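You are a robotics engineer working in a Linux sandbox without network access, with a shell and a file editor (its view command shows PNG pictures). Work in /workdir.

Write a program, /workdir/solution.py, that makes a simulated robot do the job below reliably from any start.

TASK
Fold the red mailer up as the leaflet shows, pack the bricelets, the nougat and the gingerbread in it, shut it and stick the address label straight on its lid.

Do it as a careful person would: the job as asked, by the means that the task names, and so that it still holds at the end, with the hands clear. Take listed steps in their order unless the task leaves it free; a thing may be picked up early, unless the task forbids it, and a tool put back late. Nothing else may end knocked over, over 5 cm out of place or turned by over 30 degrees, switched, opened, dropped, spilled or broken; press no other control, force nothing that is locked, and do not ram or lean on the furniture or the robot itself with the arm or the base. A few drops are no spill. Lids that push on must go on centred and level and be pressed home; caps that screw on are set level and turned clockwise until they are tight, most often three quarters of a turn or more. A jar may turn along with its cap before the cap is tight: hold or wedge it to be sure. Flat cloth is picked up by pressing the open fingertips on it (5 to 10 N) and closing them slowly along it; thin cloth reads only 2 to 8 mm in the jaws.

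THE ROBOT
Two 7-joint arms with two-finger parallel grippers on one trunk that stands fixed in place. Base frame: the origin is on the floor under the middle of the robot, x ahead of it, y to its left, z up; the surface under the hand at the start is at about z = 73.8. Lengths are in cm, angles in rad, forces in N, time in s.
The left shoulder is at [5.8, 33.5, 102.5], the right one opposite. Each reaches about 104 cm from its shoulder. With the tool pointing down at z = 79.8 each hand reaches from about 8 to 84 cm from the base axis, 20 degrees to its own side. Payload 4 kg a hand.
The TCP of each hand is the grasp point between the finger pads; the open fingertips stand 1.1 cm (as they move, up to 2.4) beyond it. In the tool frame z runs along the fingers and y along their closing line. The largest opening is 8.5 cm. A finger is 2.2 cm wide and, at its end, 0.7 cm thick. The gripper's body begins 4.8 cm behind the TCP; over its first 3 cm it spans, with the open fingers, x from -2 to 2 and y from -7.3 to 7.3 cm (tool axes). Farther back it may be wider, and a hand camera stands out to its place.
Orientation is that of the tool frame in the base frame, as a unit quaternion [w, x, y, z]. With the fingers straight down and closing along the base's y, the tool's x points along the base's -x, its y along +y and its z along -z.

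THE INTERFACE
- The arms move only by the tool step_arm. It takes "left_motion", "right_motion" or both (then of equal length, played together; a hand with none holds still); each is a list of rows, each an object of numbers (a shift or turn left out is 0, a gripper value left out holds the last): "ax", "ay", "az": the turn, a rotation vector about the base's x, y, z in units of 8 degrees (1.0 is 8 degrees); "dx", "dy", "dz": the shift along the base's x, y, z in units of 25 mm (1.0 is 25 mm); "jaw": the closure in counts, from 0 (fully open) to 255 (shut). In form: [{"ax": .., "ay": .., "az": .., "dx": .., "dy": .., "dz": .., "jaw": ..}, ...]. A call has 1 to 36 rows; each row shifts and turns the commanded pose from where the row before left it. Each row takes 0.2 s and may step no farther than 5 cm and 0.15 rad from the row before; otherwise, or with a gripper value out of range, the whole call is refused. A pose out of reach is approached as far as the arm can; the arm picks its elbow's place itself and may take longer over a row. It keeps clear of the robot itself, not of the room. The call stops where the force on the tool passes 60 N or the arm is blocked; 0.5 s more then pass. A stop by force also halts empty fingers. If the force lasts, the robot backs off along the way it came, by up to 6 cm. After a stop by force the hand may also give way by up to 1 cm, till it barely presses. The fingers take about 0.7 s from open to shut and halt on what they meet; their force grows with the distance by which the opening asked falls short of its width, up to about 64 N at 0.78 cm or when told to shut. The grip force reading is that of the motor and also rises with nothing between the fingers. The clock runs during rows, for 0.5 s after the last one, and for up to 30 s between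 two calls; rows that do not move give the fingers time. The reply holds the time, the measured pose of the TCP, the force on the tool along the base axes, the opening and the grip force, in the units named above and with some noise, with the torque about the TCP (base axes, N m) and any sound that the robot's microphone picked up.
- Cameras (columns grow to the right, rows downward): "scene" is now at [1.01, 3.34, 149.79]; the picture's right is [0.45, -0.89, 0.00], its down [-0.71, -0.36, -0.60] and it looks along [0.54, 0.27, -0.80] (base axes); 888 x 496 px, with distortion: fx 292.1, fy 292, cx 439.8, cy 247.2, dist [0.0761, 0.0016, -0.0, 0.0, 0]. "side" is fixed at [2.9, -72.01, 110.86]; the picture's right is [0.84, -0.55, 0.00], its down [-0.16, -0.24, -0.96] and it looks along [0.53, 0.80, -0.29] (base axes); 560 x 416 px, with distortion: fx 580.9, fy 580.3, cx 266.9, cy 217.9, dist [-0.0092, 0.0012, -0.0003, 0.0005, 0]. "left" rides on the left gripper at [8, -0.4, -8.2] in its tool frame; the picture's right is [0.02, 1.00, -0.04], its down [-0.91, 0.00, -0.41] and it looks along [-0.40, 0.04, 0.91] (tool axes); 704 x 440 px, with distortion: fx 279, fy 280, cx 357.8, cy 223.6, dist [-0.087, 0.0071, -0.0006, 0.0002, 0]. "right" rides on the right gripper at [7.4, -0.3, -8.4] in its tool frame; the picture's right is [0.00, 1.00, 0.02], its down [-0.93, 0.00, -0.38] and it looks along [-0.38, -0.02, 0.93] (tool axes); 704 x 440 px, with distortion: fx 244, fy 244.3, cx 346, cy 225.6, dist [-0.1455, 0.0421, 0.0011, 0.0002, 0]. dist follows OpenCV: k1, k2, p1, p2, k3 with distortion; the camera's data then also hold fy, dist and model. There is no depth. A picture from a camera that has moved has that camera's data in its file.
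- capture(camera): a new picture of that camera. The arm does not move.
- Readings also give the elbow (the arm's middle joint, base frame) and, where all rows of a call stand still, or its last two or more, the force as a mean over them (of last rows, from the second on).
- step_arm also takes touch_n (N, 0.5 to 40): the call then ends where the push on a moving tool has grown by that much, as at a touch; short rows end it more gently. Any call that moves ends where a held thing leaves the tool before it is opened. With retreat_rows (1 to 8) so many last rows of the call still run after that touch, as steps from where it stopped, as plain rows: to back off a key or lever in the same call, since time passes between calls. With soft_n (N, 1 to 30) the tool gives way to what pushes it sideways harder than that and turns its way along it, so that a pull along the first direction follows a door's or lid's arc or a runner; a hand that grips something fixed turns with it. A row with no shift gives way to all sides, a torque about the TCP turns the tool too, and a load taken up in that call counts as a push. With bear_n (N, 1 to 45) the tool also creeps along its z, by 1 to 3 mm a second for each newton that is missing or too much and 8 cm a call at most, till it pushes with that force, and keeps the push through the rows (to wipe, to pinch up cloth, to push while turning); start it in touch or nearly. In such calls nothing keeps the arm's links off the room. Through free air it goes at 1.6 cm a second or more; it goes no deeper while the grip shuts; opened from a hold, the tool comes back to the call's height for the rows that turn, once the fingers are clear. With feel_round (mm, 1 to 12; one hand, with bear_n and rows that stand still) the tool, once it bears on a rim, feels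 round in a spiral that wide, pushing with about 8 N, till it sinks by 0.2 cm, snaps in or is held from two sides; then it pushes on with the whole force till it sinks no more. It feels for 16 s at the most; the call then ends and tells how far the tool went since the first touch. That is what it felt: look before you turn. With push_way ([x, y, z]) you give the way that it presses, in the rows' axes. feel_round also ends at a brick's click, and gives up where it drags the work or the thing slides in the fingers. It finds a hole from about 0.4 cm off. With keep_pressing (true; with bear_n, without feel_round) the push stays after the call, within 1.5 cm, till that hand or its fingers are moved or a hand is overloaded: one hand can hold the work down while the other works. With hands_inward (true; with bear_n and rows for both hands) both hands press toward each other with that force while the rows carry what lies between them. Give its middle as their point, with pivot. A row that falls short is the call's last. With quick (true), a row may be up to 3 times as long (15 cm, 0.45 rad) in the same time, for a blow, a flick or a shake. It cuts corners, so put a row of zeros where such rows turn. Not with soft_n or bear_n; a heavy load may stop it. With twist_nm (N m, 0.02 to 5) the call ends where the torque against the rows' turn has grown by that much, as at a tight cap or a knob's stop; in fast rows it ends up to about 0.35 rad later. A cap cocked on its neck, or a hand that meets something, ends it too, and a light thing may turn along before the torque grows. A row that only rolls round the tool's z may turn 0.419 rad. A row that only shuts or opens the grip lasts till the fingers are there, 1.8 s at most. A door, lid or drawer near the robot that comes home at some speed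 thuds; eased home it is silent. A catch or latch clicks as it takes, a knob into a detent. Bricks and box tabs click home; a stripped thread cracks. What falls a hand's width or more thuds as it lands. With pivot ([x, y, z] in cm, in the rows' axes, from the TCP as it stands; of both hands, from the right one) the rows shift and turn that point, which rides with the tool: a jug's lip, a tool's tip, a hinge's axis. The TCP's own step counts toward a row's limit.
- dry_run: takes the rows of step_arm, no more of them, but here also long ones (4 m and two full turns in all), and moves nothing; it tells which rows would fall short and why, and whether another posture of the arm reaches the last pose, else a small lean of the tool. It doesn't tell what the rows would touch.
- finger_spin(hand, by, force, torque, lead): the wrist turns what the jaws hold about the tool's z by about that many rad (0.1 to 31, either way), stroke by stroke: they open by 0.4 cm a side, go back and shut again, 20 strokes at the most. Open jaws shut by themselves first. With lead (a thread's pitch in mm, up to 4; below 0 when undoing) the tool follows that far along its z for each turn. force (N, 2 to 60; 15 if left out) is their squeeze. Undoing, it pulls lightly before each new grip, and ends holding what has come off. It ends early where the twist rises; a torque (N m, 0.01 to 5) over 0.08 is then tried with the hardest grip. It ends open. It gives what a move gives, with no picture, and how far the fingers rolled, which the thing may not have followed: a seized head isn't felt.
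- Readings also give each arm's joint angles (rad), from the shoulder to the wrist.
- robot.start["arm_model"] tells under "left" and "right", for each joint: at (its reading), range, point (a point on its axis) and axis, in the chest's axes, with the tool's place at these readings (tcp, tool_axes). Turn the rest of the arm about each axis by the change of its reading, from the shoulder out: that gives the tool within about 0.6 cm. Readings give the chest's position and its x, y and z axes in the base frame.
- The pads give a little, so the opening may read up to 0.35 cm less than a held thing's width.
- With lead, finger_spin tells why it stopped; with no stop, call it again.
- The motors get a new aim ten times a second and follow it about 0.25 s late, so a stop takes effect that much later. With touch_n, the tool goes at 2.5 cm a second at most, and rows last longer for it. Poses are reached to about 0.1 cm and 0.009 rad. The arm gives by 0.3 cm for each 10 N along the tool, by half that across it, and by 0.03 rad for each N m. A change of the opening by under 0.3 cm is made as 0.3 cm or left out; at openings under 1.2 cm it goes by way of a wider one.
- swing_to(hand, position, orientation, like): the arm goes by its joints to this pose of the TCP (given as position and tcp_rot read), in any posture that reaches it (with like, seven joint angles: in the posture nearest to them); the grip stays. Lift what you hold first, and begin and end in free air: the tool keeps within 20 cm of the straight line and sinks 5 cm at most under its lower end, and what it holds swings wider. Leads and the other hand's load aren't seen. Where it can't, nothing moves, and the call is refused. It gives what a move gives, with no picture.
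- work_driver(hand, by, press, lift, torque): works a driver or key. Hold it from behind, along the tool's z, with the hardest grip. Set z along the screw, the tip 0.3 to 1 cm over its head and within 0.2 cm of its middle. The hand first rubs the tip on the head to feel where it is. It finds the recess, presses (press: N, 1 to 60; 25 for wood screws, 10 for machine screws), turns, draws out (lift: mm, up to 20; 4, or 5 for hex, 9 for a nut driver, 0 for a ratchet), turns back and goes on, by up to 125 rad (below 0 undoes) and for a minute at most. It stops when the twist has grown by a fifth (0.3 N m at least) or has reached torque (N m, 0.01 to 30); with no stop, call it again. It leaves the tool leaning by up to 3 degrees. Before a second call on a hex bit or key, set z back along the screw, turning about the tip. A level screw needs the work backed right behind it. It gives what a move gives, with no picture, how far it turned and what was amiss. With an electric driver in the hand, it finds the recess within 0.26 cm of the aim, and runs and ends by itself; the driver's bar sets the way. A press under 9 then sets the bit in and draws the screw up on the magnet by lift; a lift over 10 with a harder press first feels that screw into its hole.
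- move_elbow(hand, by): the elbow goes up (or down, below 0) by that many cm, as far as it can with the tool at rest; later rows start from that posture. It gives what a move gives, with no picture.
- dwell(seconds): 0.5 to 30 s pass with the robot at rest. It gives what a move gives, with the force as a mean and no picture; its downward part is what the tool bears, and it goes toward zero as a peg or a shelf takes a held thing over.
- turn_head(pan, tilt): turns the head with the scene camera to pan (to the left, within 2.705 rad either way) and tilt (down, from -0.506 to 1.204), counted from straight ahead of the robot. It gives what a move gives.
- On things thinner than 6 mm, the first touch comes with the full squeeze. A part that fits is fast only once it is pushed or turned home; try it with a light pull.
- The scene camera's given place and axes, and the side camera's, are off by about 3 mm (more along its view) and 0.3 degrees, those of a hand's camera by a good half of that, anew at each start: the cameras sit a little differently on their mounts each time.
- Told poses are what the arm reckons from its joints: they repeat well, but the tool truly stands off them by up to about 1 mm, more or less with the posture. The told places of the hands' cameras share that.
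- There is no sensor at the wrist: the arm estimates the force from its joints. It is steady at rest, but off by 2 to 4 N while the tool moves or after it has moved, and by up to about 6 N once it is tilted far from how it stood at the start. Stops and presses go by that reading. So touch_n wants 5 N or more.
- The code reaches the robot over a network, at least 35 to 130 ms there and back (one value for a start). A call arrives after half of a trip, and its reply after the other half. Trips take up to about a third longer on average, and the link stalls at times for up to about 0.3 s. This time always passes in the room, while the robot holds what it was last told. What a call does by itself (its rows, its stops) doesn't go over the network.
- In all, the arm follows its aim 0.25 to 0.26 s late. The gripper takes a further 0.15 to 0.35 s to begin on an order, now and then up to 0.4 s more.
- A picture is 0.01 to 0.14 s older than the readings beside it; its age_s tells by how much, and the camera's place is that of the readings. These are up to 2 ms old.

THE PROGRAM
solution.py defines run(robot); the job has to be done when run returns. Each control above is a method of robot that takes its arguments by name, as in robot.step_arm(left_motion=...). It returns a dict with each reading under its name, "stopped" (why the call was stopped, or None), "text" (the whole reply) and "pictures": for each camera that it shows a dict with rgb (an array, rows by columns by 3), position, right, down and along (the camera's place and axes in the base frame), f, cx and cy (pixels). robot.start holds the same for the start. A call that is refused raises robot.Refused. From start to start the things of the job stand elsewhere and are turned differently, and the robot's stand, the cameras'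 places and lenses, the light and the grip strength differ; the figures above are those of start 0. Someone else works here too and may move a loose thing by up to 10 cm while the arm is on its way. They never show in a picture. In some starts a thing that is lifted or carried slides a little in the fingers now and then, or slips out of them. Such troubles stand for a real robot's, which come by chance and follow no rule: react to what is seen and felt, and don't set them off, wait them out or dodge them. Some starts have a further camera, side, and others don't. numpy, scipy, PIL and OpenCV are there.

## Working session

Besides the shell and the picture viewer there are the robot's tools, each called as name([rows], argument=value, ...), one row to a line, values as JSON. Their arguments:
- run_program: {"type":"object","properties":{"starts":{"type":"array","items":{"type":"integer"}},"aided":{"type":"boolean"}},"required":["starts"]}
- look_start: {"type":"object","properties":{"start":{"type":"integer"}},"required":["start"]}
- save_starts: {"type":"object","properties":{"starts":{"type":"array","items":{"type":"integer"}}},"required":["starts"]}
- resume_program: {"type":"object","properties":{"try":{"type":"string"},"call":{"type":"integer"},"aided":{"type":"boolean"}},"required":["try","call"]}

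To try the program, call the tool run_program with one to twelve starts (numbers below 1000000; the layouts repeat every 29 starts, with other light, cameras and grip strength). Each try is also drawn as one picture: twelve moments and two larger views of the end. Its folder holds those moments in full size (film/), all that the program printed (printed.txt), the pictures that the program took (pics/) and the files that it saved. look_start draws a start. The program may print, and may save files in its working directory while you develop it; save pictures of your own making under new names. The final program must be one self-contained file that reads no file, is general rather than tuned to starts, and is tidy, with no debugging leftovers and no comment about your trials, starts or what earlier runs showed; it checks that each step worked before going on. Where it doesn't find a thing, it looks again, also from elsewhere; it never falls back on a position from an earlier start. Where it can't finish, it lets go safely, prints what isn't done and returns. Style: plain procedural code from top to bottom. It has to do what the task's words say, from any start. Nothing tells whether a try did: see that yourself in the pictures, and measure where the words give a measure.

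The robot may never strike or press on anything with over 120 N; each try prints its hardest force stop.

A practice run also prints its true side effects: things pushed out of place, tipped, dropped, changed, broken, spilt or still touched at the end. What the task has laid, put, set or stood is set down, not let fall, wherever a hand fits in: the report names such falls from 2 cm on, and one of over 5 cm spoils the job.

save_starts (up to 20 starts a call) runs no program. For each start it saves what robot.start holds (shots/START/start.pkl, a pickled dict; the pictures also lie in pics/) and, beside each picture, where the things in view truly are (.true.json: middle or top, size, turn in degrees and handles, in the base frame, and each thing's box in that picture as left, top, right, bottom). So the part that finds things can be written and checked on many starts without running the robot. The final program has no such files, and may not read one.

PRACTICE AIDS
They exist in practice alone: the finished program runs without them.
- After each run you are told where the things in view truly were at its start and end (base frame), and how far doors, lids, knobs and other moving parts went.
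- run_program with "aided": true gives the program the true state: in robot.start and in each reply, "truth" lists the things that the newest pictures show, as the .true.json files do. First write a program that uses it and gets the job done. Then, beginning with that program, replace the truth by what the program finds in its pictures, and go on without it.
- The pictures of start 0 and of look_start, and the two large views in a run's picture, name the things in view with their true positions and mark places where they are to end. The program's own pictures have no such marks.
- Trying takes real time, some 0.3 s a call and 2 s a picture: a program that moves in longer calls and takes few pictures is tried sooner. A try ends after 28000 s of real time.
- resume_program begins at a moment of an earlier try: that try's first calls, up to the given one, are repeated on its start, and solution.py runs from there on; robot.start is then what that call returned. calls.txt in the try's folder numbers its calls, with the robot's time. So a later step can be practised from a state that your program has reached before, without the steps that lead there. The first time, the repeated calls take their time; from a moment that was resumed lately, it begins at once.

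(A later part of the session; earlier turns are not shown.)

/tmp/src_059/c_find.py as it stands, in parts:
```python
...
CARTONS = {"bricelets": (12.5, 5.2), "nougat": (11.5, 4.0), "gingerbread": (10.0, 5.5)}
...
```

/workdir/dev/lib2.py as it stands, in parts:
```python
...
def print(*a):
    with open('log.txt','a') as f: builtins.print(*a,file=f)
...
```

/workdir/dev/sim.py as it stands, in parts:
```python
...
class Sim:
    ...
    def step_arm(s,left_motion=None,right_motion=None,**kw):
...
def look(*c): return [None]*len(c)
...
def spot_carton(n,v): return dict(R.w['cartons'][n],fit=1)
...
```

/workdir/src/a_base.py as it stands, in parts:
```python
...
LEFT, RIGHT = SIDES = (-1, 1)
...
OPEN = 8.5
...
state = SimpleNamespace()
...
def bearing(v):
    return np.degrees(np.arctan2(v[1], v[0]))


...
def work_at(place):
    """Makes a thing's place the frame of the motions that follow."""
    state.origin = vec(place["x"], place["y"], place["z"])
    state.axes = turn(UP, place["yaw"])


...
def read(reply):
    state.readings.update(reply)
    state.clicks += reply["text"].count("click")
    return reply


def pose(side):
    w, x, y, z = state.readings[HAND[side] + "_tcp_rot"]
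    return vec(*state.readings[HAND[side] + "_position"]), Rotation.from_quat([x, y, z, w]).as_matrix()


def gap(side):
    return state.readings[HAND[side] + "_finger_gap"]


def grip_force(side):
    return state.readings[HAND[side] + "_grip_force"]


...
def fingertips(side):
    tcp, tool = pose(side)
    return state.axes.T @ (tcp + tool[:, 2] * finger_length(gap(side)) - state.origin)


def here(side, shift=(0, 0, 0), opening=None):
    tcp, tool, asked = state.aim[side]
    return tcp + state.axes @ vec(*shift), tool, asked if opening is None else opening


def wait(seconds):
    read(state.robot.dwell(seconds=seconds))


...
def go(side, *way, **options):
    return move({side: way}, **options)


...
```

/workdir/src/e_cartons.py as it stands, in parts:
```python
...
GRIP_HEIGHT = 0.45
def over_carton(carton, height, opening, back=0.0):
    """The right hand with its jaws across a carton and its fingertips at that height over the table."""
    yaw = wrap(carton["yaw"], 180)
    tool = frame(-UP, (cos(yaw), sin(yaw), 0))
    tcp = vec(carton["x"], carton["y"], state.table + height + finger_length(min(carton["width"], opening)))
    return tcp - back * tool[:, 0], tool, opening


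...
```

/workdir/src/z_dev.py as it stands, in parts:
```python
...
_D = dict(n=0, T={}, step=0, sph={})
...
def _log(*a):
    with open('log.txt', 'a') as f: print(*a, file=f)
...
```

```bash
cd /workdir && cat src/g_lid.py src/h_label.py src/y_run.py src/z_dev.py; cat dev/mk dev/lg
```

```text
# ---------------------------------------------------------------- the lid

FINGERTIPS = np.array([(i * x, j * y, z) for i in (-1, 1) for j in (-1, 1) for x, y, z in ((1.1, 0.7, 0), (0.7, 1.35, -0.5))])


def lid_end(lean, back=84):
    """The middle of the crease between lid and tuck, with the lid leaning forward from upright."""
    return vec(0, 5.85 + 7.2 * cos(back) - 11.4 * sin(lean), 0.1 + 7.2 * sin(back) + 11.4 * cos(lean))


def on_tuck(side, lean=-2.5, tuck=0.0, opening=0.0, radius=3.6):
    """The jaws over the tuck's end, with the tuck leaning forward from upright."""
    point = lid_end(lean) + vec(side * (2.24 + 0.35 * radius), -radius * sin(tuck), radius * cos(tuck))
    return at(point, turn(X, tuck) @ down(-side * 90, side * 0.35), opening)


def fold_wing(side):
    """One hand steadies the lid by its tuck; the other folds a wing far enough in for it to pass the side wall."""
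    def tool(angle):
        return down(180, side * 0.45, np.interp(angle, [60, 165], [0, -0.4]))

    def behind(angle):
        normal = vec(side * sin(angle), cos(angle), 0)
        finger = 0.1 + np.max(-FINGERTIPS @ tool(angle).T @ normal)
        return at(vec(side * (8.5 + 4.6 * cos(angle)), 6.9 - 4.6 * sin(angle), 13.8) + finger * normal, tool(angle))

    creases = {**OPEN_BOX, ("wing", side): 20}
    move({-side: [at((-side * 20, 0, 26), down(180, -side * 0.35), 5)], side: [at((side * 22, 2, 18), tool(0))]})
    for _ in range(3):
        locate(creases, [side])
        go(-side, on_tuck(-side, opening=5, radius=9), on_tuck(-side, opening=5))
        go(-side, *[on_tuck(-side, opening=g) for g in span(5, 0, 1)])
        wait(0.5)
        if pinching(-side):
            break
        go(-side, on_tuck(-side, opening=5, radius=9))
    else:
        raise Trouble("the tuck could not be taken")
    for farthest in (170, 174, 178):
        go(side, at((side * 19, 10.5, 15), tool(0)), *[behind(a) for a in span(-25, farthest, 12)])
        wait(3)
        go(side, *[behind(a) for a in span(farthest, 80, 10)], at((side * 20, 0, 17), tool(0)))
        locate(creases, [side], ({("wing", side): 95}, {("wing", side): 10}))
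        if state.box["wing", side] > 87:
            return
    raise Trouble("a wing did not stay folded")


def fold_wings():
    side = state.holder = RIGHT if state.box["y"] > 0 else LEFT
    go(RIGHT, home(RIGHT))
    swing_home(RIGHT)
    fold_wing(side)
    go(-side, on_tuck(-side, opening=4))
    go(-side, on_tuck(-side, opening=4, radius=9), at((-side * 22, 2, 26), down(180, -side * 0.35)))
    fold_wing(-side)


def side_view(side):
    """Where a hand's camera sees the lid from the side."""
    return at((side * 24, 1, 12), down(side * 90, side * 0.4), OPEN)


def fold_tuck():
    """The hand that is still on the tuck turns it down while the other holds the box by its side wall."""
    side, tool = state.holder, down(180, 0, -0.25)
    u = -side * 9.08
    shift_elbow(side, -10)
    go(-side, at((-side * 16, -4, 14), tool, 3), at((u, -4.5, 10), tool, 3), at((u, -3.6, 5.3), tool, 3))
    go(-side, at((u, -3.6, 5.3), tool))
    go(side, *[on_tuck(side, -2.5 - 17.5 * f, 75 * f) for f in span(0, 1, 0.1)])
    wait(3)
    go(side, *[on_tuck(side, -20 + 16 * f, 75 - 25 * f) for f in span(0, 1, 0.2)])
    go(side, on_tuck(side, -4, 50, 4))
    go(side, on_tuck(side, -4, 50, 4, 9))
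    go(-side, at((u, -3.6, 5.3), tool, 3))
    go(-side, at((u, -4.5, 10), tool, 3), at((-side * 22, -3, 12), tool, 3))
    go(side, at((side * 6, 2, 28), down(-side * 90, side * 0.35), 4), at((side * 26, 0, 28), down(-side * 120), 4))
    swing_home(side)
    move({s: [side_view(s)] for s in SIDES})
    locate({**OPEN_BOX, "tuck": 15}, SIDES, ({"tuck": 54}, {"tuck": 10}))
    if state.box["tuck"] < 35:
        raise Trouble("the tuck did not stay folded")


def tuck_in(side):
    """Jaws astride the lid's end curl the tuck in behind the front wall, while the other hand backs the box."""
    def touching(point, pitch, opening, finger):
        tool = turn(X, pitch) @ down(side * 90, side * 0.4)
        return at(point + vec(side * 1.8, -0.4 * sin(pitch), 0.4 * cos(pitch)), tool, opening, finger * np.sign(tool[1, 1]))

    def spanning(lean, fold, radius, pitch, opening=None, away=0.0):
        tuck = lean + fold
        away += 0.1 + max(0, 0.7 * cos(tuck - pitch), 1.35 * cos(tuck - pitch) - 0.5 * sin(tuck - pitch))
        point = lid_end(lean, 88) + radius * vec(0, -sin(tuck), cos(tuck)) + away * vec(0, cos(tuck), sin(tuck))
        return touching(point, pitch, opening or radius * sin(fold) / cos(lean - pitch) + 0.2, -1)

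    def on_lid(lean, pitch, opening):
        point = lid_end(lean, 88) + 3.3 * vec(0, sin(lean), -cos(lean)) + 0.1 * vec(0, cos(lean), sin(lean))
        return touching(point, pitch, opening, 1)

    lean, fold = np.clip(state.box["back"] + state.box["lid"] - 90, -10, 50), state.box["tuck"]
    backing = down(0, -side * 0.15, 0.1)
    move({side: [at((side * 20, 6, 28), down(side * 90, side * 0.4), OPEN), spanning(lean, 47 - lean, 2.5, 0, OPEN, 5)],
          -side: [at((-side * 24, 8, 14), down(-side * 45), OPEN), at((-side * 24, 12, 12), down(0), OPEN)]})
    go(side, *[spanning(lean + (50 - lean) * f, fold + (66 - fold) * f, 2 + 0.8 * f, 0, OPEN) for f in span(0, 1, 0.1)])
    go(-side, at((-side * 18, 11, 6), backing, OPEN), at((0, 10.5, 5), backing, OPEN))
    go(-side, at((0, 7, 5), backing, OPEN), step=1)
    go(side, *[spanning(50 + 2 * f, 66 + 44 * f, 2.8 + 0.8 * f, 17 * f) for f in span(0, 1, 0.08)])
    go(side, *[spanning(52 + 16 * f, 110 - 6 * f, 3.6 - 0.4 * f, 17 + 10 * f) for f in span(0, 1, 0.2)])
    go(side, on_lid(69, 20, 4.3))
    go(-side, at((0, 11, 8), backing, OPEN), at((-side * 18, 11, 18), backing, OPEN))
    go(side, on_lid(69, 15, 4.6), on_lid(70, 0, 6.5), on_lid(72, 0, OPEN), step=0.5, turn_step=0.06)
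    go(side, *[on_lid(a, 0, OPEN) for a in span(72, 93, 2)], touch_n=10)
    go(side, here(side, (side * 3, 0, 9)))


def shut_lid():
    for _ in range(3):
        tuck_in(state.holder)
        move({side: [side_view(side)] for side in SIDES})
        locate({"front": 3, "back": 3, "lid": 10, "tuck": 10}, SIDES,
               ({"back": 90, "lid": 90, "tuck": 90}, {"back": 88, "lid": 45, "tuck": 60}))
        if state.box["back"] + state.box["lid"] > 172:
            return
    raise Trouble("the lid did not stay shut")


# ---------------------------------------------------------------- the label

LABEL_SPOT = vec(2, -BAND / 2, 7.35)
LABEL_GRIP = vec(-2.8, -3.05, 0)
HOVER = 9.5


def level_tool(heading, pitch=0.0):
    """Tool axes with the jaws one above the other, pointing that far from +v toward +u."""
    return frame((sin(heading) * cos(pitch), cos(heading) * cos(pitch), -sin(pitch)), (cos(heading), -sin(heading), 0))


def comfort(heading):
    """How well the left arm reaches the label's corner from that heading, both at the feeder and on the lid."""
    margins = [7]
    for place in (state.label, label_spot()):
        work_at(place)
        margins.append(leeway(LEFT, at(LABEL_GRIP, level_tool(heading))))
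    return min(margins) - abs(heading - 70) / 20


def peel_label():
    """Pinches the label's overhanging corner, no harder than needed, and peels it off the feeder."""
    swing_home(LEFT)
    state.label = look_round(spot_label, "label")
    work_at({**state.label, "yaw": -90})
    go(LEFT, at((0, 3, 9), down(180), OPEN))
    seen = measure_label(look(LEFT), state.label)
    if seen["fit"] > 0.6:
        state.label = seen
    go(LEFT, at((-8, -6, 12), down(180), 2))
    state.heading = max(span(50, 90, 2), key=comfort)
    work_at(state.label)
    tool = level_tool(state.heading)
    swing(LEFT, at(LABEL_GRIP - 6 * tool[:, 2] + 8 * UP, tool, 2), HAND_LEVEL)
    go(LEFT, at(LABEL_GRIP - 5 * tool[:, 2], tool, 2))
    go(LEFT, at(LABEL_GRIP, tool, 2), step=1)
    for state.pinch in (0.27, 0.2, 0.13, 0):
        go(LEFT, at(LABEL_GRIP, tool, 1.3))
        go(LEFT, at(LABEL_GRIP, tool, state.pinch))
        if grip_force(LEFT) > 10:
            break
    shifts = (0, 0.1, 1), (0.3, 0.5, 2.5), (0.8, 1, 4), (1.5, 2, 6), (1.5, 2, 9)
    go(LEFT, *[at(LABEL_GRIP + shift, tool, state.pinch) for shift in shifts], step=0.6)


def laying(ahead, height, pitch):
    """The left hand with the label over its place."""
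    point = LABEL_GRIP + ahead * level_tool(state.heading)[:, 2] + height * UP
    return at(point, level_tool(state.heading, pitch), state.pinch)


def label_spot(height=0.0):
    return shifted(state.box, LABEL_SPOT + height * UP, length=state.label["length"], width=state.label["width"])


def carry_label():
    """Carries the label to the lid in stages, with the elbow high enough to keep the wrist bent."""
    for part in (0.3, 0.5, 1):
        go(LEFT, blend(LEFT, state.aim[LEFT], laying(0, HOVER, -4), part))
        if state.readings["left_joint angles"][5] < 1.25:
            shift_elbow(LEFT, 15)


def take_label():
    """Brings the label over the lid and squares it there by sight."""
    go_home()
    swing_home(RIGHT)
    locate()
    for _ in range(3):
        peel_label()
        aim, goal = label_spot(), label_spot(HOVER - 0.8)
        work_at(aim)
        carry_label()
        go(RIGHT, at((-1, 2, HOVER + 8), down(90), OPEN))
        for _ in range(3):
            go(LEFT, laying(0, HOVER, -4), step=1)
            wait(1)
            seen = measure_label(look("scene", RIGHT), goal)
            if seen["fit"] < 0.35:
                break
            aim.update({key: aim[key] + goal[key] - seen[key] for key in ("x", "y", "yaw")})
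            work_at(aim)
            if abs(goal["yaw"] - seen["yaw"]) < 3 and apart(goal, seen) < 1:
                return
        move({LEFT: [laying(-8, HOVER, 0)], RIGHT: [home(RIGHT)]})
    raise Trouble("the label could not be brought over the lid")


def lay_label():
    """Lays the label down from its far end, pins it with the other hand, and presses it on all over."""
    tool = down(90)
    move({LEFT: [laying(2, 6.5, 11)], RIGHT: [at((8, 3, 13), tool, OPEN)]})
    go(LEFT, laying(2, 5, 11), laying(1, 3.3, 20), laying(0.3, 1.7, 29), step=0.4)
    go(RIGHT, at((6, 3, 7), tool, 3.5), at((1.5, 1.3, 2.7), tool, 3.5))
    go(RIGHT, at((1.5, 1.3, -0.4), tool, 3.5), step=0.4)
    wait(1)
    go(LEFT, here(LEFT, (0, 0, 0.6), 1.5))
    go(LEFT, here(LEFT, -4 * level_tool(state.heading)[:, 2]), step=0.2)
    go(LEFT, here(LEFT, (-9, 1, 5)))
    for opening in (4.4, 7.2, 1.5):
        for u in (0, -2, -4, 2, 4):
            above, on = [at((u, BAND / 2, z), tool, opening) for z in (1.6, -0.4)]
            go(RIGHT, here(RIGHT, (0, 0, 2)), above, on, on, step=1)
    go(RIGHT, here(RIGHT, (0, 0, 3)), at((-2, 4, 15), tool, OPEN))
    locate()
    seen = measure_label(look("scene", RIGHT), label_spot())
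    go(RIGHT, home(RIGHT))
    if seen["fit"] < 0.5 or abs(seen["yaw"] - state.box["yaw"]) > 8:
        raise Trouble("the label does not lie straight on the lid")


# ---------------------------------------------------------------- the job

def let_go():
    """Opens both hands and lifts them clear."""
    for side in SIDES:
        try:
            state.aim[side] = (*pose(side), gap(side))
            go(side, here(side, opening=min(gap(side) + 2, OPEN)))
            go(side, here(side, (0, 0, max(3, state.table + 25 - pose(side)[0][2]))), step=2)
        except (Trouble, state.robot.Refused) as trouble:
            print(f"The {HAND[side]} hand could not be lifted clear: {trouble}")


def run(robot):
    state.robot, state.readings, state.mounts, state.aim, state.widths = robot, dict(robot.start), {}, {}, {}
    state.table, state.origin, state.axes, state.clicks, state.borne = 73.8, np.zeros(3), np.eye(3), 0, 0
    steps = [
        ("find the things", survey),
        ("make room", make_room),
        ("raise the front wall", raise_front),
        ("raise the back wall", crease_back),
        ("set the back wall upright", set_back),
        ("build the first side", first_side),
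        ("build the second side", second_side),
        ("pack the bricelets", pack, "bricelets"),
        ("pack the nougat", pack, "nougat"),
        ("pack the gingerbread", pack, "gingerbread"),
        ("fold the wings", fold_wings),
        ("fold the tuck", fold_tuck),
        ("shut the lid", shut_lid),
        ("take the label", take_label),
        ("stick the label on", lay_label),
    ]
    for number, (_, step, *arguments) in enumerate(steps):
        try:
            step(*arguments)
        except (Trouble, robot.Refused) as trouble:
            let_go()
            print(f"Stopped: {trouble}. Not done: " + ", ".join(entry[0] for entry in steps[number:]) + ".")
            return
    let_go()
    print("The mailer is folded, packed, shut and labelled.")


# ================================================================ development wrapper (not part of the final file)
import sys as _sys, pickle as _pk, base64 as _b64, traceback as _tb, zlib as _z
_D = dict(n=0, T={}, step=0, sph={})
np.set_printoptions(precision=2, suppress=True, linewidth=200)
def _log(*a):
    with open('log.txt', 'a') as f: print(*a, file=f)
def _short(n): return ''.join(w[0] for w in n.split()) if ' ' in n else n
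def _v(a, k=1): return '(' + ' '.join(f'{x:.{k}f}' for x in a) + ')'
class _Proxy:
    def __init__(s, r): s.r = r; s.start = r.start; s.Refused = r.Refused
    def __getattr__(s, name):
        def call(**kw):
            f = _sys._getframe(1)
            while f.f_code.co_name in ('move', 'go', 'wait', 'swing', 'look', 'shift_elbow', '<listcomp>', '<lambda>'): f = f.f_back
            _D['n'] += 1
            try: r = getattr(s.r, name)(**kw)
            except Exception as e: _log('!REFUSED', name, f.f_code.co_name, f.f_lineno, e); raise
            for t in r.get('truth', []) or []: _D['T'][t['name'].replace('red mailer ', '')] = dict(t, n=_D['n'])
            if name == 'capture':
                _D['sph'][_D['n']] = robot_spheres(); _pk.dump(_D['sph'], open('spheres.pkl', 'wb')); return r
            state.readings.update(r); _D['moved'] = _D['n']
            hs = [k for k in SIDES if HAND[k] + '_motion' in kw or kw.get('hand') == HAND[k]] or SIDES
            _log(f"#{_D['n']} {f.f_code.co_name}:{f.f_lineno}", *[f"{HAND[k][0].upper()}{_v(fingertips(k))} g{gap(k):.2f}/{r[HAND[k]+'_grip_force']:.1f} F{_v(state.axes.T @ r[HAND[k]+'_contact_force'], 0)}" for k in hs], _truth(_D['n']))
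            with open('joints.txt', 'a') as o: print(_D['n'], f.f_code.co_name, *r['left_joint angles'], *r['right_joint angles'], file=o)
            if r['stopped']: _log('!STOP', r['stopped'][:100])
            for l in r['text'].split('\n'):
                if l != 'taken' and not l.startswith(('t:', 'left_', 'right_', 'chest', 'head pan', 'stopped in row')) and 'joints allow' not in l:
                    _log('!TEXT', l[:250], *([r['left_joint angles'], r['right_joint angles']] if 'reach' in l else []))
            return r
        return call
def _truth(since):
    m = _D['T'].get('red mailer')
    if not m or m['n'] < since: return ''
    return f"| {_v(state.axes.T @ (vec(*m['centre']) - state.origin))} {wrap(m['yaw'] - bearing(state.axes[:, 0])):.0f} t{m['tilt']} " + ' '.join(f"{_short(n)}={t['now']:.0f}" for n, t in sorted(_D['T'].items()) if 'now' in t and abs(t['now']) > 1.5 and t['n'] >= since)
def _show(p, keys=None): return ' '.join(f"{k if isinstance(k, str) else k[0] + str(k[1])}={p[k]:.{2 if k in ('x','y','z','fit','width') else 1}f}" for k in (keys or p) if k in p and (keys or p[k]))
def _wrap(name, after):
    f = globals()[name]
    def g(*a, **k):
        r = f(*a, **k); after(r, *a, **k); return r
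    globals()[name] = g
def _thing(n, p, off=0):
    t = _D['T'].get(n)
    return f"| err {_v(placed(p, (0, off, 0)) - t['centre'])} {wrap(p['yaw'] - t['yaw'], 180):.1f} {t['size']} t{t['tilt']}" if t and t['n'] > _D.get('moved', 0) else ''
_wrap('locate', lambda r, creases=None, *a, **k: _log('=box', _show(state.box, ['x', 'y', 'yaw', *(creases or {}), 'fit']), _truth(_D.get('moved', 0))))
_wrap('measure_carton', lambda r, n, *a: _log('=' + n, _show(r), _thing(n, r)))
_wrap('measure_label', lambda r, *a, **k: _log('=label', _show(r), _thing('address label', r, BAND / 2)))
_wrap('find_edge', lambda r, *a: _log('=edge', _show(r)))
_wrap('calibrate', lambda r: _log('=cal', _show(state.box, ['x', 'y', 'z', 'yaw', 'fit']), (_D['T'].get('red mailer') or {}).get('centre')))
_wrap('choose_places', lambda r: _log('=places', _show(state.overhang), _show(state.bench)))
_wrap('match_outline', lambda r, v, c, sh, *a: r['fit'] <= 0.6 and sh is mailer and _log('!lowfit', _show(r)))
def _step(name):
    f = globals()[name]
    def g(*a):
        if _sys._getframe(1).f_code.co_name != 'run': return f(*a)
        i = _D['step']; _D['step'] += 1
        if i < _FROM or i > _TO: return
        if i == _FROM and _STATE:
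            d = _pk.loads(_z.decompress(_b64.b64decode(_STATE))); _D['n'] = d.pop('n'); d['readings'].update(state.readings); vars(state).update(d)
        d = {k: v for k, v in vars(state).items() if k != 'robot'}; d['readings'] = {k: v for k, v in d['readings'].items() if k not in ('pictures', 'truth')}
        _pk.dump(dict(d, n=_D['n']), open(f'state{i}.pkl', 'wb'))
        _log(f"STEP {i} {name} {a} call {_D['n']} t {state.readings['t']}", state.readings['left_joint angles'], state.readings['right_joint angles'])
        try: f(*a)
        except Exception: _log('!FAIL', _tb.format_exc()[-700:]); raise
    globals()[name] = g
for _n in _STEPS: _step(_n)
_run = run
def run(robot):
    _run(_Proxy(robot))
#!/usr/bin/env python3
"""dev/mk [final | TO | TRY FROM [TO]] : builds solution.py"""
import sys,glob,re,base64,zlib,pickle
a=sys.argv[1:]; s=''.join(open(f).read() for f in sorted(glob.glob('/workdir/src/[a-y]_*.py')) if not(a==['final'] and '/x_' in f))
if a!=['final']:
    st,fr,to=None,0,99
    if len(a)==1: to=int(a[0])
    elif a:
        fr=int(a[1]); to=int(a[2]) if len(a)>2 else 99; d=glob.glob(f'/workdir/runs/{a[0]}')[0]; b=open(f'{d}/state{fr}.pkl','rb').read(); st=base64.b64encode(zlib.compress(b)); print('resume',d.split('/')[-1],'call',pickle.loads(b)['n'])
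    names=list(dict.fromkeys(re.findall(r'^        \("[^"]+", (\w+)',open('/workdir/src/y_run.py').read(),re.M)))
    s+=f'\n_STATE={st!r}\n_FROM,_TO,_STEPS={fr},{to},{names}\n'+open('/workdir/src/z_dev.py').read()
open('/workdir/solution.py','w').write(s); compile(s,'solution.py','exec')
#!/bin/bash
# dev/lg RUN START STEP [pattern] : log of that step (ALL=1: from that step on)
f=$(ls -d /workdir/runs/*$1_start$2)/log.txt
if [ -n "$ALL" ]; then e='$'; else e="/^STEP $(($3+1)) /"; fi
sed -n "/^STEP $3 /,${e}p" $f | grep -v '^  \|^$\|Traceback\|let_go' | grep -E "${4:-.}" | sed -E 's/\[[-0-9., ]{40,}\]//g; s/ t0 / /; s/-0([ )])/0\1/g' | cut -c1-${W:-165}
```

```bash
cd /workdir && cat src/x_exp.py; ls runs | tail -12; grep -c . runs/060_start16/log.txt; grep -n "^STEP" runs/060_start16/log.txt runs/060_start60/log.txt runs/060_start5/log.txt | cut -c1-80
```

```text
def make_room():
    import random
    work_at(state.box); rnd = random.Random(2)
    def now(): return f"{gap(RIGHT):.2f}/{grip_force(RIGHT):.1f}" + ('C' if 'crack' in state.readings['text'] else '') + ('L' if 'left the tool' in state.readings['text'] else '')
    for name in CARTONS:
        try: s = pick(name)
        except Trouble: continue
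        W = s['width']; first = now()
        go(RIGHT, over_carton(s, 0.45, state.aim[RIGHT][2]))
        W = min(W, gap(RIGHT) + 0.06); off = 0
        _log('FIRST', name, f"{s['width']:.2f}", first)
        def wp(off, g, lean, h=0.0):
            tcp, tool, _ = over_carton(shifted(s, (0, off, 0)), 0.45 + h + 1.1 * sin(abs(lean)), g)
            t = turn(tool[:, 1], lean) @ tool
            return tcp + (tool - t)[:, 2] * 2.1, t, g
        for k in range(96):
            if k % 8 == 0: lean = (0, 14)[k // 8 % 2]
            d, mode = rnd.choice((0.1, 0.15)), rnd.choice('pqsr')
            G = W - d + 0.55; A = W - d
            go(RIGHT, here(RIGHT, opening=G))
            if k % 8 == 0: go(RIGHT, wp(off, G, lean))
            t = state.readings['t']
            if mode == 's':
                way = -1 if off > 0 else 1
                go(RIGHT, wp(off + 0.4 * way, G, lean), wp(off + 0.6 * way, A, lean), wp(off + 1.0 * way, A, lean), step=0.21); off += way
            elif mode == 'r':
                go(RIGHT, *[here(RIGHT, opening=g) for g in np.linspace(G, A, 5)[1:]])
            else:
                go(RIGHT, here(RIGHT, opening=A), **({'quick': True} if mode == 'q' else {}))
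            T = state.readings['t'] - t; F, sh = grip_force(RIGHT), gap(RIGHT) - A; tr = [now()]
            if F > 110 * sh + 5 or sh > 0.4 or sh < -0.2:
                how = rnd.choice('wol')
                if how == 'w':
                    for _ in range(3): wait(0.5); tr.append('w' + now())
                    go(RIGHT, here(RIGHT)); tr.append('same' + now())
                if how in 'wl':
                    go(RIGHT, wp(off, A, lean, 0.8)); tr.append('lift' + now())
                    go(RIGHT, wp(off, A, lean)); tr.append('down' + now())
                go(RIGHT, here(RIGHT, opening=G)); tr.append('open' + now())
            _log('EXP', name, d, lean, mode, f"{A:.2f} {sh:.2f} {F:.1f} {T:.1f}", *tr)
            if F < 0.5 and d > 0.12 and abs(sh) < 0.2: W -= 0.1
        go(RIGHT, here(RIGHT, opening=W + 1.2)); go(RIGHT, here(RIGHT, (0, 0, 9)))


058_start69
059_start12
059_start13
059_start14
059_start15
059_start16
059_start17
059_start18
059_start67
060_start16
060_start5
060_start60
1083
runs/060_start16/log.txt:1:STEP 0 survey () call 0 t 0.0 [0.105, 0.342, -0.531, 
runs/060_start16/log.txt:21:STEP 1 make_room () call 25 t 39.1 [-0.641, 0.599, -
runs/060_start60/log.txt:1:STEP 0 survey () call 0 t 0.0 [0.679, 0.298, -0.093, 
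runs/060_start60/log.txt:21:STEP 1 make_room () call 25 t 54.2 [-0.6, 0.522, -1.
runs/060_start5/log.txt:1:STEP 0 survey () call 0 t 0.0 [-0.232, 0.504, -0.86, 1
runs/060_start5/log.txt:21:STEP 1 make_room () call 25 t 37.2 [-0.634, 0.567, -1
```

```bash
cd /workdir && cp src/x_exp.py dev/x_exp060.py && cat > src/x_exp.py <<'EOF'
def make_room():
    work_at(state.box)
    def now(): return f"{gap(RIGHT):.2f}/{grip_force(RIGHT):.1f} t{state.readings['t']} yaw{bearing(pose(RIGHT)[1][:,0]):.1f} z{fingertips(RIGHT)[2]:.2f}"
    def raw(dz, n=2):
        read(state.robot.step_arm(right_motion=[{'dz': dz / 2.5 / n}] * n))
    for name, trials in zip(CARTONS, ([(-0.12, 3, -1.0), (0.12, 3, -1.0)], [(-0.5, 2, -4.0), (0.5, 2, None)], [(-3.5, 3, -1.0)])):
        for by, F, lead in trials:
            carton = state.cartons[name]
            go(RIGHT, over_carton(carton, 11, OPEN, 6))
            seen = state.cartons[name] = spot_carton(name, look(RIGHT)[0])
            opening = seen['width'] + 1.4
            go(RIGHT, over_carton(seen, 3.5, opening))
            go(RIGHT, over_carton(seen, GRIP_HEIGHT, opening), touch_n=8)
            _log('EXP before', name, by, F, lead, now())
            try: r = read(state.robot.finger_spin(hand='right', by=by, force=F, **({'lead': lead} if lead else {})))
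            except state.robot.Refused: r = {'text': 'refused'}
            _log('EXP after', now())
            wait(1); _log('EXP wait', now())
            raw(2); _log('EXP up', now()); look(RIGHT); _log('EXP truth', _D['T'].get(name))
            raw(-2); _log('EXP down', now())
            state.aim[RIGHT] = (*pose(RIGHT), opening)
            go(RIGHT, here(RIGHT, opening=opening)); go(RIGHT, here(RIGHT, (0, 0, 9)))


EOF
dev/mk 060_start16 1 1
```

```text
resume 060_start16 call 25
```

resume_program(try="060_start16", call=25, aided=true)

```text
start 16: the program ran to its end; ended at 130 s after 59 calls; force stops 0; side effects: gp wafers broken; gp nougat broken; gp ginger broken; picture: runs/061_start16/film.png
truly, at the start (base frame, cm): red mailer middle [46.7, 7.6, 73.2], turned -76.0 degrees; bricelets middle [46.1, -25.6, 73.9], turned -32.0 degrees; red mailer inside top [47.1, 7.7, 73.3], turned -76.0 degrees; nougat middle [57.0, -32.5, 73.8], turned 102.0 degrees; gingerbread middle [67.1, -28.4, 73.9], turned 165.0 degrees; address label middle [47.2, 43.8, 80.6], turned -97.0 degrees; red mailer right inner wall middle [51.6, -12.4, 73.2], turned to 0.0 degrees (shut 90.0, open 0.0); red mailer right wall top middle [50.7, -8.7, 73.2], turned to 0.0 degrees (shut 90.0, open 0.0); red mailer left outer wall middle [43.6, 20.1, 73.2], turned to -0.0 degrees (shut 90.0, open 0.0); red mailer left front ear middle [34.9, 16.7, 73.2], turned to -0.0 degrees (shut 90.0, open 0.0); red mailer front wall middle [37.5, 5.3, 73.2], turned to 0.0 degrees (shut 90.0, open 0.0); red mailer left wall top middle [42.7, 23.9, 73.2], turned to 0.0 degrees (shut 90.0, open 0.0); red mailer right outer wall middle [49.8, -5.0, 73.2], turned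 to -0.0 degrees (shut 90.0, open 0.0); red mailer left back ear middle [52.9, 21.1, 73.2], turned to 0.0 degrees (shut 90.0, open 0.0); red mailer back wall middle [55.9, 9.8, 73.2], turned to -0.0 degrees (shut 90.0, open 0.0); red mailer right front ear middle [40.4, -6.0, 73.2], turned to -0.0 degrees (shut 90.0, open 0.0)
truly, at the end (base frame, cm): red mailer middle [46.7, 7.5, 73.2], turned -76.0 degrees; bricelets middle [46.0, -25.7, 73.9], turned -39.0 degrees; red mailer inside top [47.1, 7.6, 73.3], turned -76.0 degrees; nougat middle [57.0, -32.5, 73.8], turned 102.0 degrees; gingerbread middle [67.2, -28.5, 73.9], turned 165.0 degrees; address label middle [47.2, 43.8, 80.6], turned -97.0 degrees; red mailer right inner wall middle [51.6, -12.4, 73.2], turned to -0.0 degrees (shut 90.0, open 0.0); label feeder middle [50.9, 43.4, 76.8], turned -97.0 degrees; red mailer right wall top middle [50.7, -8.8, 73.2], turned to -0.0 degrees (shut 90.0, open 0.0); red mailer left inner wall middle [41.8, 27.5, 73.2], turned to -0.0 degrees (shut 90.0, open 0.0); red mailer left back ear middle [52.9, 21.1, 73.2], turned to 0.0 degrees (shut 90.0, open 0.0); red mailer left wall top middle [42.7, 23.8, 73.2], turned to -0.0 degrees (shut 90.0, open 0.0); red mailer right back ear middle [58.5, -1.6, 73.2], turned to 0.0 degrees (shut 90.0, open 0.0); red mailer left outer wall middle [43.6, 20.1, 73.2], turned to -0.0 degrees (shut 90.0, open 0.0); red mailer right outer wall middle [49.8, -5.0, 73.2], turned to 0.0 degrees (shut 90.0, open 0.0); red mailer left lid wing middle [62.3, 22.9, 73.2], turned to 0.0 degrees (shut 90.0, open 0.0)
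truly, parts that move: red mailer right inner wall turns from 90 (shut) to 0 (open) degrees: 0 at the start, 0 to 0 on the way, -0 at the end; red mailer right wall top turns from 90 (shut) to 0 (open) degrees: 0 at the start, 0 to 0 on the way, -0 at the end; red mailer left outer wall turns from 90 (shut) to 0 (open) degrees: -0 at the start, -0 to -0 on the way, -0 at the end; red mailer left front ear turns from 90 (shut) to 0 (open) degrees: -0 at the start, -0 to -0 on the way, 0 at the end; red mailer front wall turns from 90 (shut) to 0 (open) degrees: 0 at the start, 0 to 0 on the way, 0 at the end; red mailer left wall top turns from 90 (shut) to 0 (open) degrees: 0 at the start, 0 to 0 on the way, -0 at the end; red mailer right outer wall turns from 90 (shut) to 0 (open) degrees: -0 at the start, -0 to -0 on the way, 0 at the end; red mailer left back ear turns from 90 (shut) to 0 (open) degrees: 0 at the start, 0 to 0 on the way, 0 at the end
The mailer is folded, packed, shut and labelled.
```

```bash
cd /workdir && grep -E "EXP|!" runs/061_start16/log.txt | cut -c1-260
```

```text
EXP before bricelets -0.12 3 -1.0 6.51/0.0 t50.8 yaw-31.9 z0.76
!STOP the grip shut on nothing
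!TEXT heard: crack
!TEXT fingers rolled: 0.0
!TEXT strokes: 0
!TEXT stopped: the grip shut on nothing
EXP after 2.49/75.4 t52.5 yaw-31.9 z0.11
EXP wait 2.49/78.1 t54.2 yaw-31.9 z0.11
EXP up 2.49/77.7 t55.2 yaw-31.9 z2.14
EXP truth {'name': 'bricelets', 'centre': [46.1, -25.7, 75.9], 'size': [12.5, 5.2, 1.7], 'yaw': -32.0, 'tilt': 0, 'foot_top_z': [75.1, 76.8], 'n': 33}
EXP down 2.49/78.3 t56.4 yaw-31.9 z0.10
EXP before bricelets 0.12 3 -1.0 4.41/0.1 t63.6 yaw-32.4 z0.62
!TEXT fingers rolled: 0.122
!TEXT strokes: 1
EXP after 3.63/0.0 t68.8 yaw-39.2 z0.52
EXP wait 3.63/0.0 t70.5 yaw-39.2 z0.53
EXP up 3.63/0.1 t71.5 yaw-39.2 z2.52
EXP truth {'name': 'bricelets', 'centre': [46.0, -25.7, 73.9], 'size': [12.5, 5.2, 1.7], 'yaw': -39.0, 'tilt': 0, 'foot_top_z': [73.1, 74.8], 'n': 44}
EXP down 3.63/0.0 t72.7 yaw-39.2 z0.49
EXP before nougat -0.5 2 -4.0 5.19/0.1 t80.5 yaw-77.8 z0.72
!TEXT heard: crack
!TEXT fingers rolled: -0.506
!TEXT strokes: 1
EXP after 2.61/0.1 t86.3 yaw-49.0 z0.56
EXP wait 2.61/0.0 t88.0 yaw-49.0 z0.55
EXP up 2.61/0.1 t89.0 yaw-49.0 z2.59
EXP truth {'name': 'nougat', 'centre': [57.0, -32.5, 73.8], 'size': [10.8, 3.8, 1.6], 'yaw': 131.0, 'tilt': 0, 'foot_top_z': [73.1, 74.6], 'n': 55}
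EXP down 2.61/0.0 t90.1 yaw-49.0 z0.54
EXP before nougat 0.5 2 None 3.48/0.1 t97.8 yaw-49.6 z0.53
!TEXT fingers rolled: 0.506
!TEXT strokes: 1
EXP after 2.61/0.1 t103.6 yaw-78.2 z0.47
EXP wait 2.61/0.1 t105.3 yaw-78.2 z0.46
EXP up 2.61/0.1 t106.3 yaw-78.3 z2.49
EXP truth {'name': 'nougat', 'centre': [57.0, -32.5, 73.8], 'size': [10.8, 3.8, 1.6], 'yaw': 102.0, 'tilt': 0, 'foot_top_z': [73.1, 74.6], 'n': 66}
EXP down 2.61/0.1 t107.5 yaw-78.2 z0.50
EXP before gingerbread -3.5 3 -1.0 6.99/0.0 t116.0 yaw-14.8 z0.74
!STOP the grip shut on nothing
!TEXT heard: crack
!TEXT fingers rolled: 0.0
!TEXT strokes: 0
!TEXT stopped: the grip shut on nothing
EXP after 2.67/75.6 t117.8 yaw-14.8 z0.02
EXP wait 2.67/77.6 t119.5 yaw-14.8 z0.03
EXP up 2.67/77.7 t120.5 yaw-14.8 z2.06
EXP truth {'name': 'gingerbread', 'centre': [67.3, -28.5, 75.9], 'size': [10.2, 5.6, 1.7], 'yaw': 165.0, 'tilt': 0, 'foot_top_z': [75.1, 76.8], 'n': 77}
EXP down 2.67/77.9 t121.7 yaw-14.8 z0.05
```

```bash
cd /workdir && for s in 5 16 60; do echo == $s; grep -E "^(EXP|FIRST)" runs/060_start$s/log.txt | awk '$1=="FIRST" || NF>10' | cut -c1-150 | head -22; done
```

```text
== 5
FIRST bricelets 5.18 5.16/15.5
EXP bricelets 0.15 0 q 5.02 0.09 16.7 1.0 5.11/16.7 lift5.11/0.6L down5.16/8.3 open5.64/0.1
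EXP bricelets 0.15 0 r 5.02 0.09 26.9 2.2 5.11/26.9 lift5.21/5.7L down5.16/6.3 open5.52/0.1
EXP bricelets 0.15 14 q 5.02 0.07 39.2 1.8 5.09/39.2 w5.16/11.7 w5.11/26.0 w6.00/0.1 same5.16/7.7 lift5.16/7.4 down5.16/7.2 open5.64/0.0
FIRST nougat 3.93 3.84/17.2
EXP nougat 0.15 0 p 3.75 0.09 16.8 1.0 3.84/16.8 w4.44/1.2 w3.89/5.5 w3.89/4.4 same3.89/4.4 lift3.89/4.6 down3.89/4.5 open4.37/0.0
FIRST gingerbread 5.52 5.45/22.0
EXP gingerbread 0.15 0 s 5.36 0.11 22.0 2.4 5.47/22.0 w5.52/5.4 w5.52/5.1 w5.52/5.2 same5.52/5.3 lift5.52/5.0 down5.52/5.4 open5.95/0.0
EXP gingerbread 0.15 0 s 5.36 0.04 41.3 3.8 5.40/41.3 w5.47/16.6 w5.40/39.9 w5.52/5.6 same5.52/4.6L lift5.52/5.2 down5.52/5.2 open5.88/0.0
EXP gingerbread 0.15 14 q 5.36 0.09 32.6 2.2 5.45/32.6 w5.52/5.7 w5.52/5.5 w5.52/5.6 same5.52/5.2 lift5.52/5.6 down5.52/5.7 open5.95/0.1
EXP gingerbread 0.15 0 r 5.36 0.11 17.2 1.3 5.47/17.2 lift5.35/0.1L down5.52/6.1 open5.95/0.1
== 16
FIRST bricelets 5.24 5.01/4.1
EXP bricelets 0.15 0 r 4.92 -0.15 5.0 2.1 4.77/5.0C lift4.77/5.6 down4.77/5.3 open5.52/0.0
EXP bricelets 0.15 0 r 4.92 -0.09 1.0 2.3 4.83/1.0 lift4.83/1.3 down4.83/1.0 open5.52/0.1
EXP bricelets 0.15 0 r 4.52 -0.05 0.0 2.1 4.47/0.0 open5.07/0.0
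EXP bricelets 0.1 0 p 3.87 -0.03 8.7 1.5 3.84/8.7 open4.47/0.1
EXP bricelets 0.15 14 r 3.72 0.03 8.9 1.5 3.75/8.9 lift3.75/8.2 down3.75/8.5 open4.32/0.0
EXP bricelets 0.1 14 r 3.77 -0.02 8.6 1.4 3.75/8.6 w3.75/9.0 w3.75/8.5 w3.75/8.5 same3.75/8.5 lift3.75/8.5 down3.75/8.4 open4.32/0.1
EXP bricelets 0.15 14 q 3.62 0.01 13.1 1.0 3.63/13.1 open4.17/0.1
EXP bricelets 0.15 14 s 3.62 -0.05 0.1 2.8 3.57/0.1 lift3.57/0.1 down3.57/0.1 open4.17/0.1
EXP bricelets 0.1 14 r 2.87 0.01 6.2 2.0 2.88/6.2 lift2.88/6.2 down2.88/5.7 open3.45/0.0
FIRST nougat 3.81 3.57/4.4
EXP nougat 0.15 0 r 3.48 0.00 5.4 1.8 3.48/5.4 w3.48/5.2 w3.48/5.2 w3.48/5.1 same3.48/5.4 lift3.48/5.0 down3.48/5.7 open4.05/0.1
EXP nougat 0.15 0 r 2.78 -0.02 3.0 2.1 2.76/3.0 lift2.76/3.2 down2.76/3.0 open3.33/0.2
EXP nougat 0.1 14 p 2.63 -0.38 41.2 1.2 2.25/41.2 open3.21/0.1
EXP nougat 0.1 0 r 1.73 -0.02 56.3 2.0 1.71/56.3 lift1.80/8.2L down1.80/6.8 open2.28/0.0
EXP nougat 0.1 14 q 1.73 0.91 0.0 2.0 2.64/0.0L open2.31/0.0
EXP nougat 0.1 0 s 1.73 0.04 36.3 1.6 1.77/36.3 open2.31/0.2
EXP nougat 0.15 0 s 1.68 0.09 32.7 1.8 1.77/32.7 lift1.77/11.0L down1.77/11.1 open2.25/0.1
EXP nougat 0.15 0 r 1.68 0.03 60.3 1.5 1.71/60.3 lift2.55/1.4L down1.80/8.1 open2.25/0.1
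EXP nougat 0.1 14 s 1.73 0.04 58.0 1.9 1.77/58.0 w1.80/4.4 w1.80/4.3 w1.80/4.7 same1.80/4.7L lift1.80/3.8 down1.80/4.3 open2.28/0.1
EXP nougat 0.1 14 s 1.73 -0.02 52.1 1.6 1.71/52.1 w1.80/4.6 w1.80/4.8 w1.80/4.5 same1.80/4.4 lift1.80/5.0 down1.80/4.4 open2.28/0.1
EXP nougat 0.1 14 s 1.73 0.04 41.1 1.8 1.77/41.1 open2.31/0.1
== 60
FIRST bricelets 5.25 5.40/2.5CL
EXP bricelets 0.15 0 r 4.78 -0.10 0.1 2.0 4.68/0.1 lift4.68/0.1 down4.68/0.0 open5.36/0.0
EXP bricelets 0.15 14 r 4.08 -0.01 4.2 1.8 4.07/4.2 lift4.07/3.9 down4.07/3.6 open4.64/0.0
EXP bricelets 0.15 14 r 4.08 -0.01 4.2 2.1 4.07/4.2 open4.64/0.1
EXP bricelets 0.15 14 r 3.68 -0.04 3.1 2.1 3.64/3.1 lift3.64/3.5 down3.64/3.3 open4.25/0.0
EXP bricelets 0.1 14 p 3.53 0.57 1.5 2.1 4.10/1.5L open4.10/0.0
EXP bricelets 0.1 0 p 3.43 -0.05 0.1 1.2 3.38/0.1 w3.38/0.0 w3.38/0.0 w3.38/0.1 same3.38/0.1 lift3.38/0.0 down3.38/0.0 open4.00/0.1
EXP bricelets 0.1 0 p 3.43 -0.05 0.0 1.1 3.38/0.0 w3.38/0.0 w3.38/0.0 w3.38/0.0 same3.38/0.1 lift3.38/0.1 down3.38/0.2 open4.00/0.1
EXP bricelets 0.1 0 q 3.43 -0.05 0.0 1.2 3.38/0.0 w3.38/0.1 w3.38/0.1 w3.38/0.1 same3.38/0.1 lift3.38/0.1 down3.38/0.1 open4.00/0.2
EXP bricelets 0.1 0 p 3.43 -0.05 0.0 1.1 3.38/0.0 lift3.38/0.1 down3.38/0.1 open4.00/0.1
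EXP bricelets 0.1 14 s 3.23 1.02 0.0 2.2 4.25/0.0L open3.74/0.0
FIRST nougat 3.89 3.71/13.1
EXP nougat 0.15 0 q 3.62 -0.02 16.0 1.1 3.60/16.0 lift3.60/0.1L down3.64/2.6 open4.10/0.2
EXP nougat 0.1 14 s 3.47 -0.45 30.2 1.7 3.02/30.2C w3.46/0.0 w3.46/0.0 w3.46/0.0 same3.46/0.1L lift3.46/0.0 down3.46/0.2 open4.03/0.1
EXP nougat 0.1 0 r 3.37 -0.09 0.1 1.9 3.28/0.1 w3.28/0.7 w3.28/0.9 w3.28/0.5 same3.28/0.1 lift3.24/0.1 down3.24/0.1 open3.96/0.0
EXP nougat 0.15 0 r 2.92 -0.29 0.1 2.2 2.63/0.1 w2.84/0.0 w2.84/0.0 w2.84/0.1 same2.84/0.1L lift2.84/0.0 down2.84/0.0 open3.46/0.0
EXP nougat 0.1 0 p 2.57 0.92 0.1 1.8 3.49/0.1L open3.13/0.0
EXP nougat 0.1 0 r 2.27 -0.15 45.5 2.1 2.12/45.5 open2.84/0.0
EXP nougat 0.15 14 q 2.02 0.07 18.8 0.9 2.09/18.8 open2.56/0.1
FIRST gingerbread 5.92 5.80/16.0
EXP gingerbread 0.15 0 r 4.81 0.01 8.1 2.2 4.82/8.1 w4.82/8.0 w4.82/7.8 w4.82/7.9 same4.82/8.5 lift4.82/8.0 down4.82/7.4 open5.40/0.2
EXP gingerbread 0.1 14 p 4.76 0.89 0.0 2.1 5.65/0.0L open5.33/0.1
```

```bash
cd /workdir; python3 - <<'EOF'
import collections
for s in (5,16,60):
    rows=[l.split() for l in open(f'runs/060_start{s}/log.txt') if l.startswith('EXP')]
    for mode in 'pqr':
        c=collections.Counter(); e=collections.Counter()
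        for r in rows:
            if r[4]==mode:
                T=float(r[8]); sh=float(r[6]); F=float(r[7]); c[T]+=1
                if (F>110*sh+5 and F>1) or sh>.4 or sh<-.08: e[T]+=1
        print(s,mode,' '.join(f'{T}:{e[T]}/{c[T]}' for T in sorted(c)))
EOF
grep "^EXP" runs/060_start16/log.txt | head -40 | cut -c1-70 | awk '{printf "%s %s %s %s %s %s | ", $3,$5,$6,$7,$8,$9; if (NR%4==0) print ""}'
```

```text
5 p 0.9:0/4 1.0:1/15 1.1:0/6 1.2:0/23 1.3:0/7 1.4:0/16 1.5:0/1
5 q 0.9:0/2 1.0:1/20 1.1:0/11 1.2:0/16 1.3:0/7 1.4:0/11 1.7:0/1 1.8:1/2 2.1:0/1 2.2:1/1
5 r 1.3:1/7 1.4:0/13 1.5:0/5 1.6:0/33 1.7:0/3 1.8:0/7 1.9:0/1 2.0:0/4 2.1:0/2 2.2:1/3 2.4:0/1 3.6:0/1
16 p 1.0:0/9 1.1:0/4 1.2:1/40 1.3:0/15 1.5:1/1 2.0:0/2 2.1:0/1
16 q 1.0:1/10 1.1:0/11 1.2:0/32 1.3:0/19 1.4:1/2 2.0:1/1
16 r 1.4:1/20 1.5:2/12 1.6:0/11 1.7:0/6 1.8:1/2 1.9:0/1 2.0:2/5 2.1:3/8 2.2:1/5 2.3:2/3 2.4:0/3
60 p 0.9:0/10 1.0:0/13 1.1:0/25 1.2:0/20 1.3:0/1 1.8:1/2 1.9:0/1 2.0:0/1 2.1:2/2
60 q 0.9:1/17 1.0:0/9 1.1:1/29 1.2:0/19 1.3:0/1
60 r 1.3:0/14 1.4:0/16 1.5:0/9 1.6:0/12 1.8:1/3 1.9:1/2 2.0:1/3 2.1:3/4 2.2:2/4 2.3:0/1 2.5:0/1 2.7:0/1
0.1 p 4.97 0.07 3.2 1.2 | 0.1 s 4.97 0.07 1.3 1.6 | 0.1 s 4.97 0.10 1.1 1.7 | 0.15 q 4.92 0.12 3.5 1.2 | 
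0.1 q 4.97 0.07 1.9 1.3 | 0.15 r 4.92 -0.15 5.0 2.1 | 0.15 r 4.92 -0.09 1.0 2.3 | 0.15 p 4.92 0.00 0.0 1.3 | 
0.1 s 4.87 0.02 0.0 2.2 | 0.15 s 4.82 0.07 0.5 1.8 | 0.15 r 4.82 0.13 0.2 1.8 | 0.1 q 4.77 0.03 1.9 1.2 | 
0.1 q 4.77 0.03 2.2 1.1 | 0.1 q 4.77 0.06 1.1 1.2 | 0.15 q 4.72 0.08 3.1 1.1 | 0.1 s 4.77 0.03 1.9 1.9 | 
0.1 r 4.77 0.12 0.0 1.5 | 0.15 s 4.72 0.05 3.7 1.8 | 0.15 s 4.72 0.08 2.7 1.8 | 0.15 q 4.72 0.08 1.4 1.3 | 
0.15 r 4.72 0.17 0.1 1.5 | 0.1 r 4.67 0.01 0.2 2.4 | 0.15 r 4.62 0.18 0.1 1.5 | 0.15 r 4.52 -0.05 0.0 2.1 | 
0.15 r 4.42 -0.01 0.1 2.0 | 0.15 q 4.32 -0.03 0.0 1.2 | 0.15 q 4.22 -0.02 0.1 1.3 | 0.15 r 4.12 0.17 0.0 1.4 | 
0.15 s 4.02 -0.03 0.8 1.8 | 0.15 s 4.02 0.03 0.0 2.0 | 0.1 r 3.97 0.20 0.0 1.5 | 0.15 p 3.92 0.04 0.8 1.2 | 
0.15 p 3.92 0.07 1.1 1.2 | 0.1 p 3.97 0.02 0.6 1.2 | 0.1 p 3.97 0.02 0.2 1.0 | 0.15 q 3.92 0.04 2.6 1.3 | 
0.1 q 3.97 0.02 0.1 1.2 | 0.15 q 3.92 0.04 1.1 1.2 | 0.1 p 3.97 -0.01 1.3 1.3 | 0.15 p 3.92 0.04 0.8 1.3 | 
```

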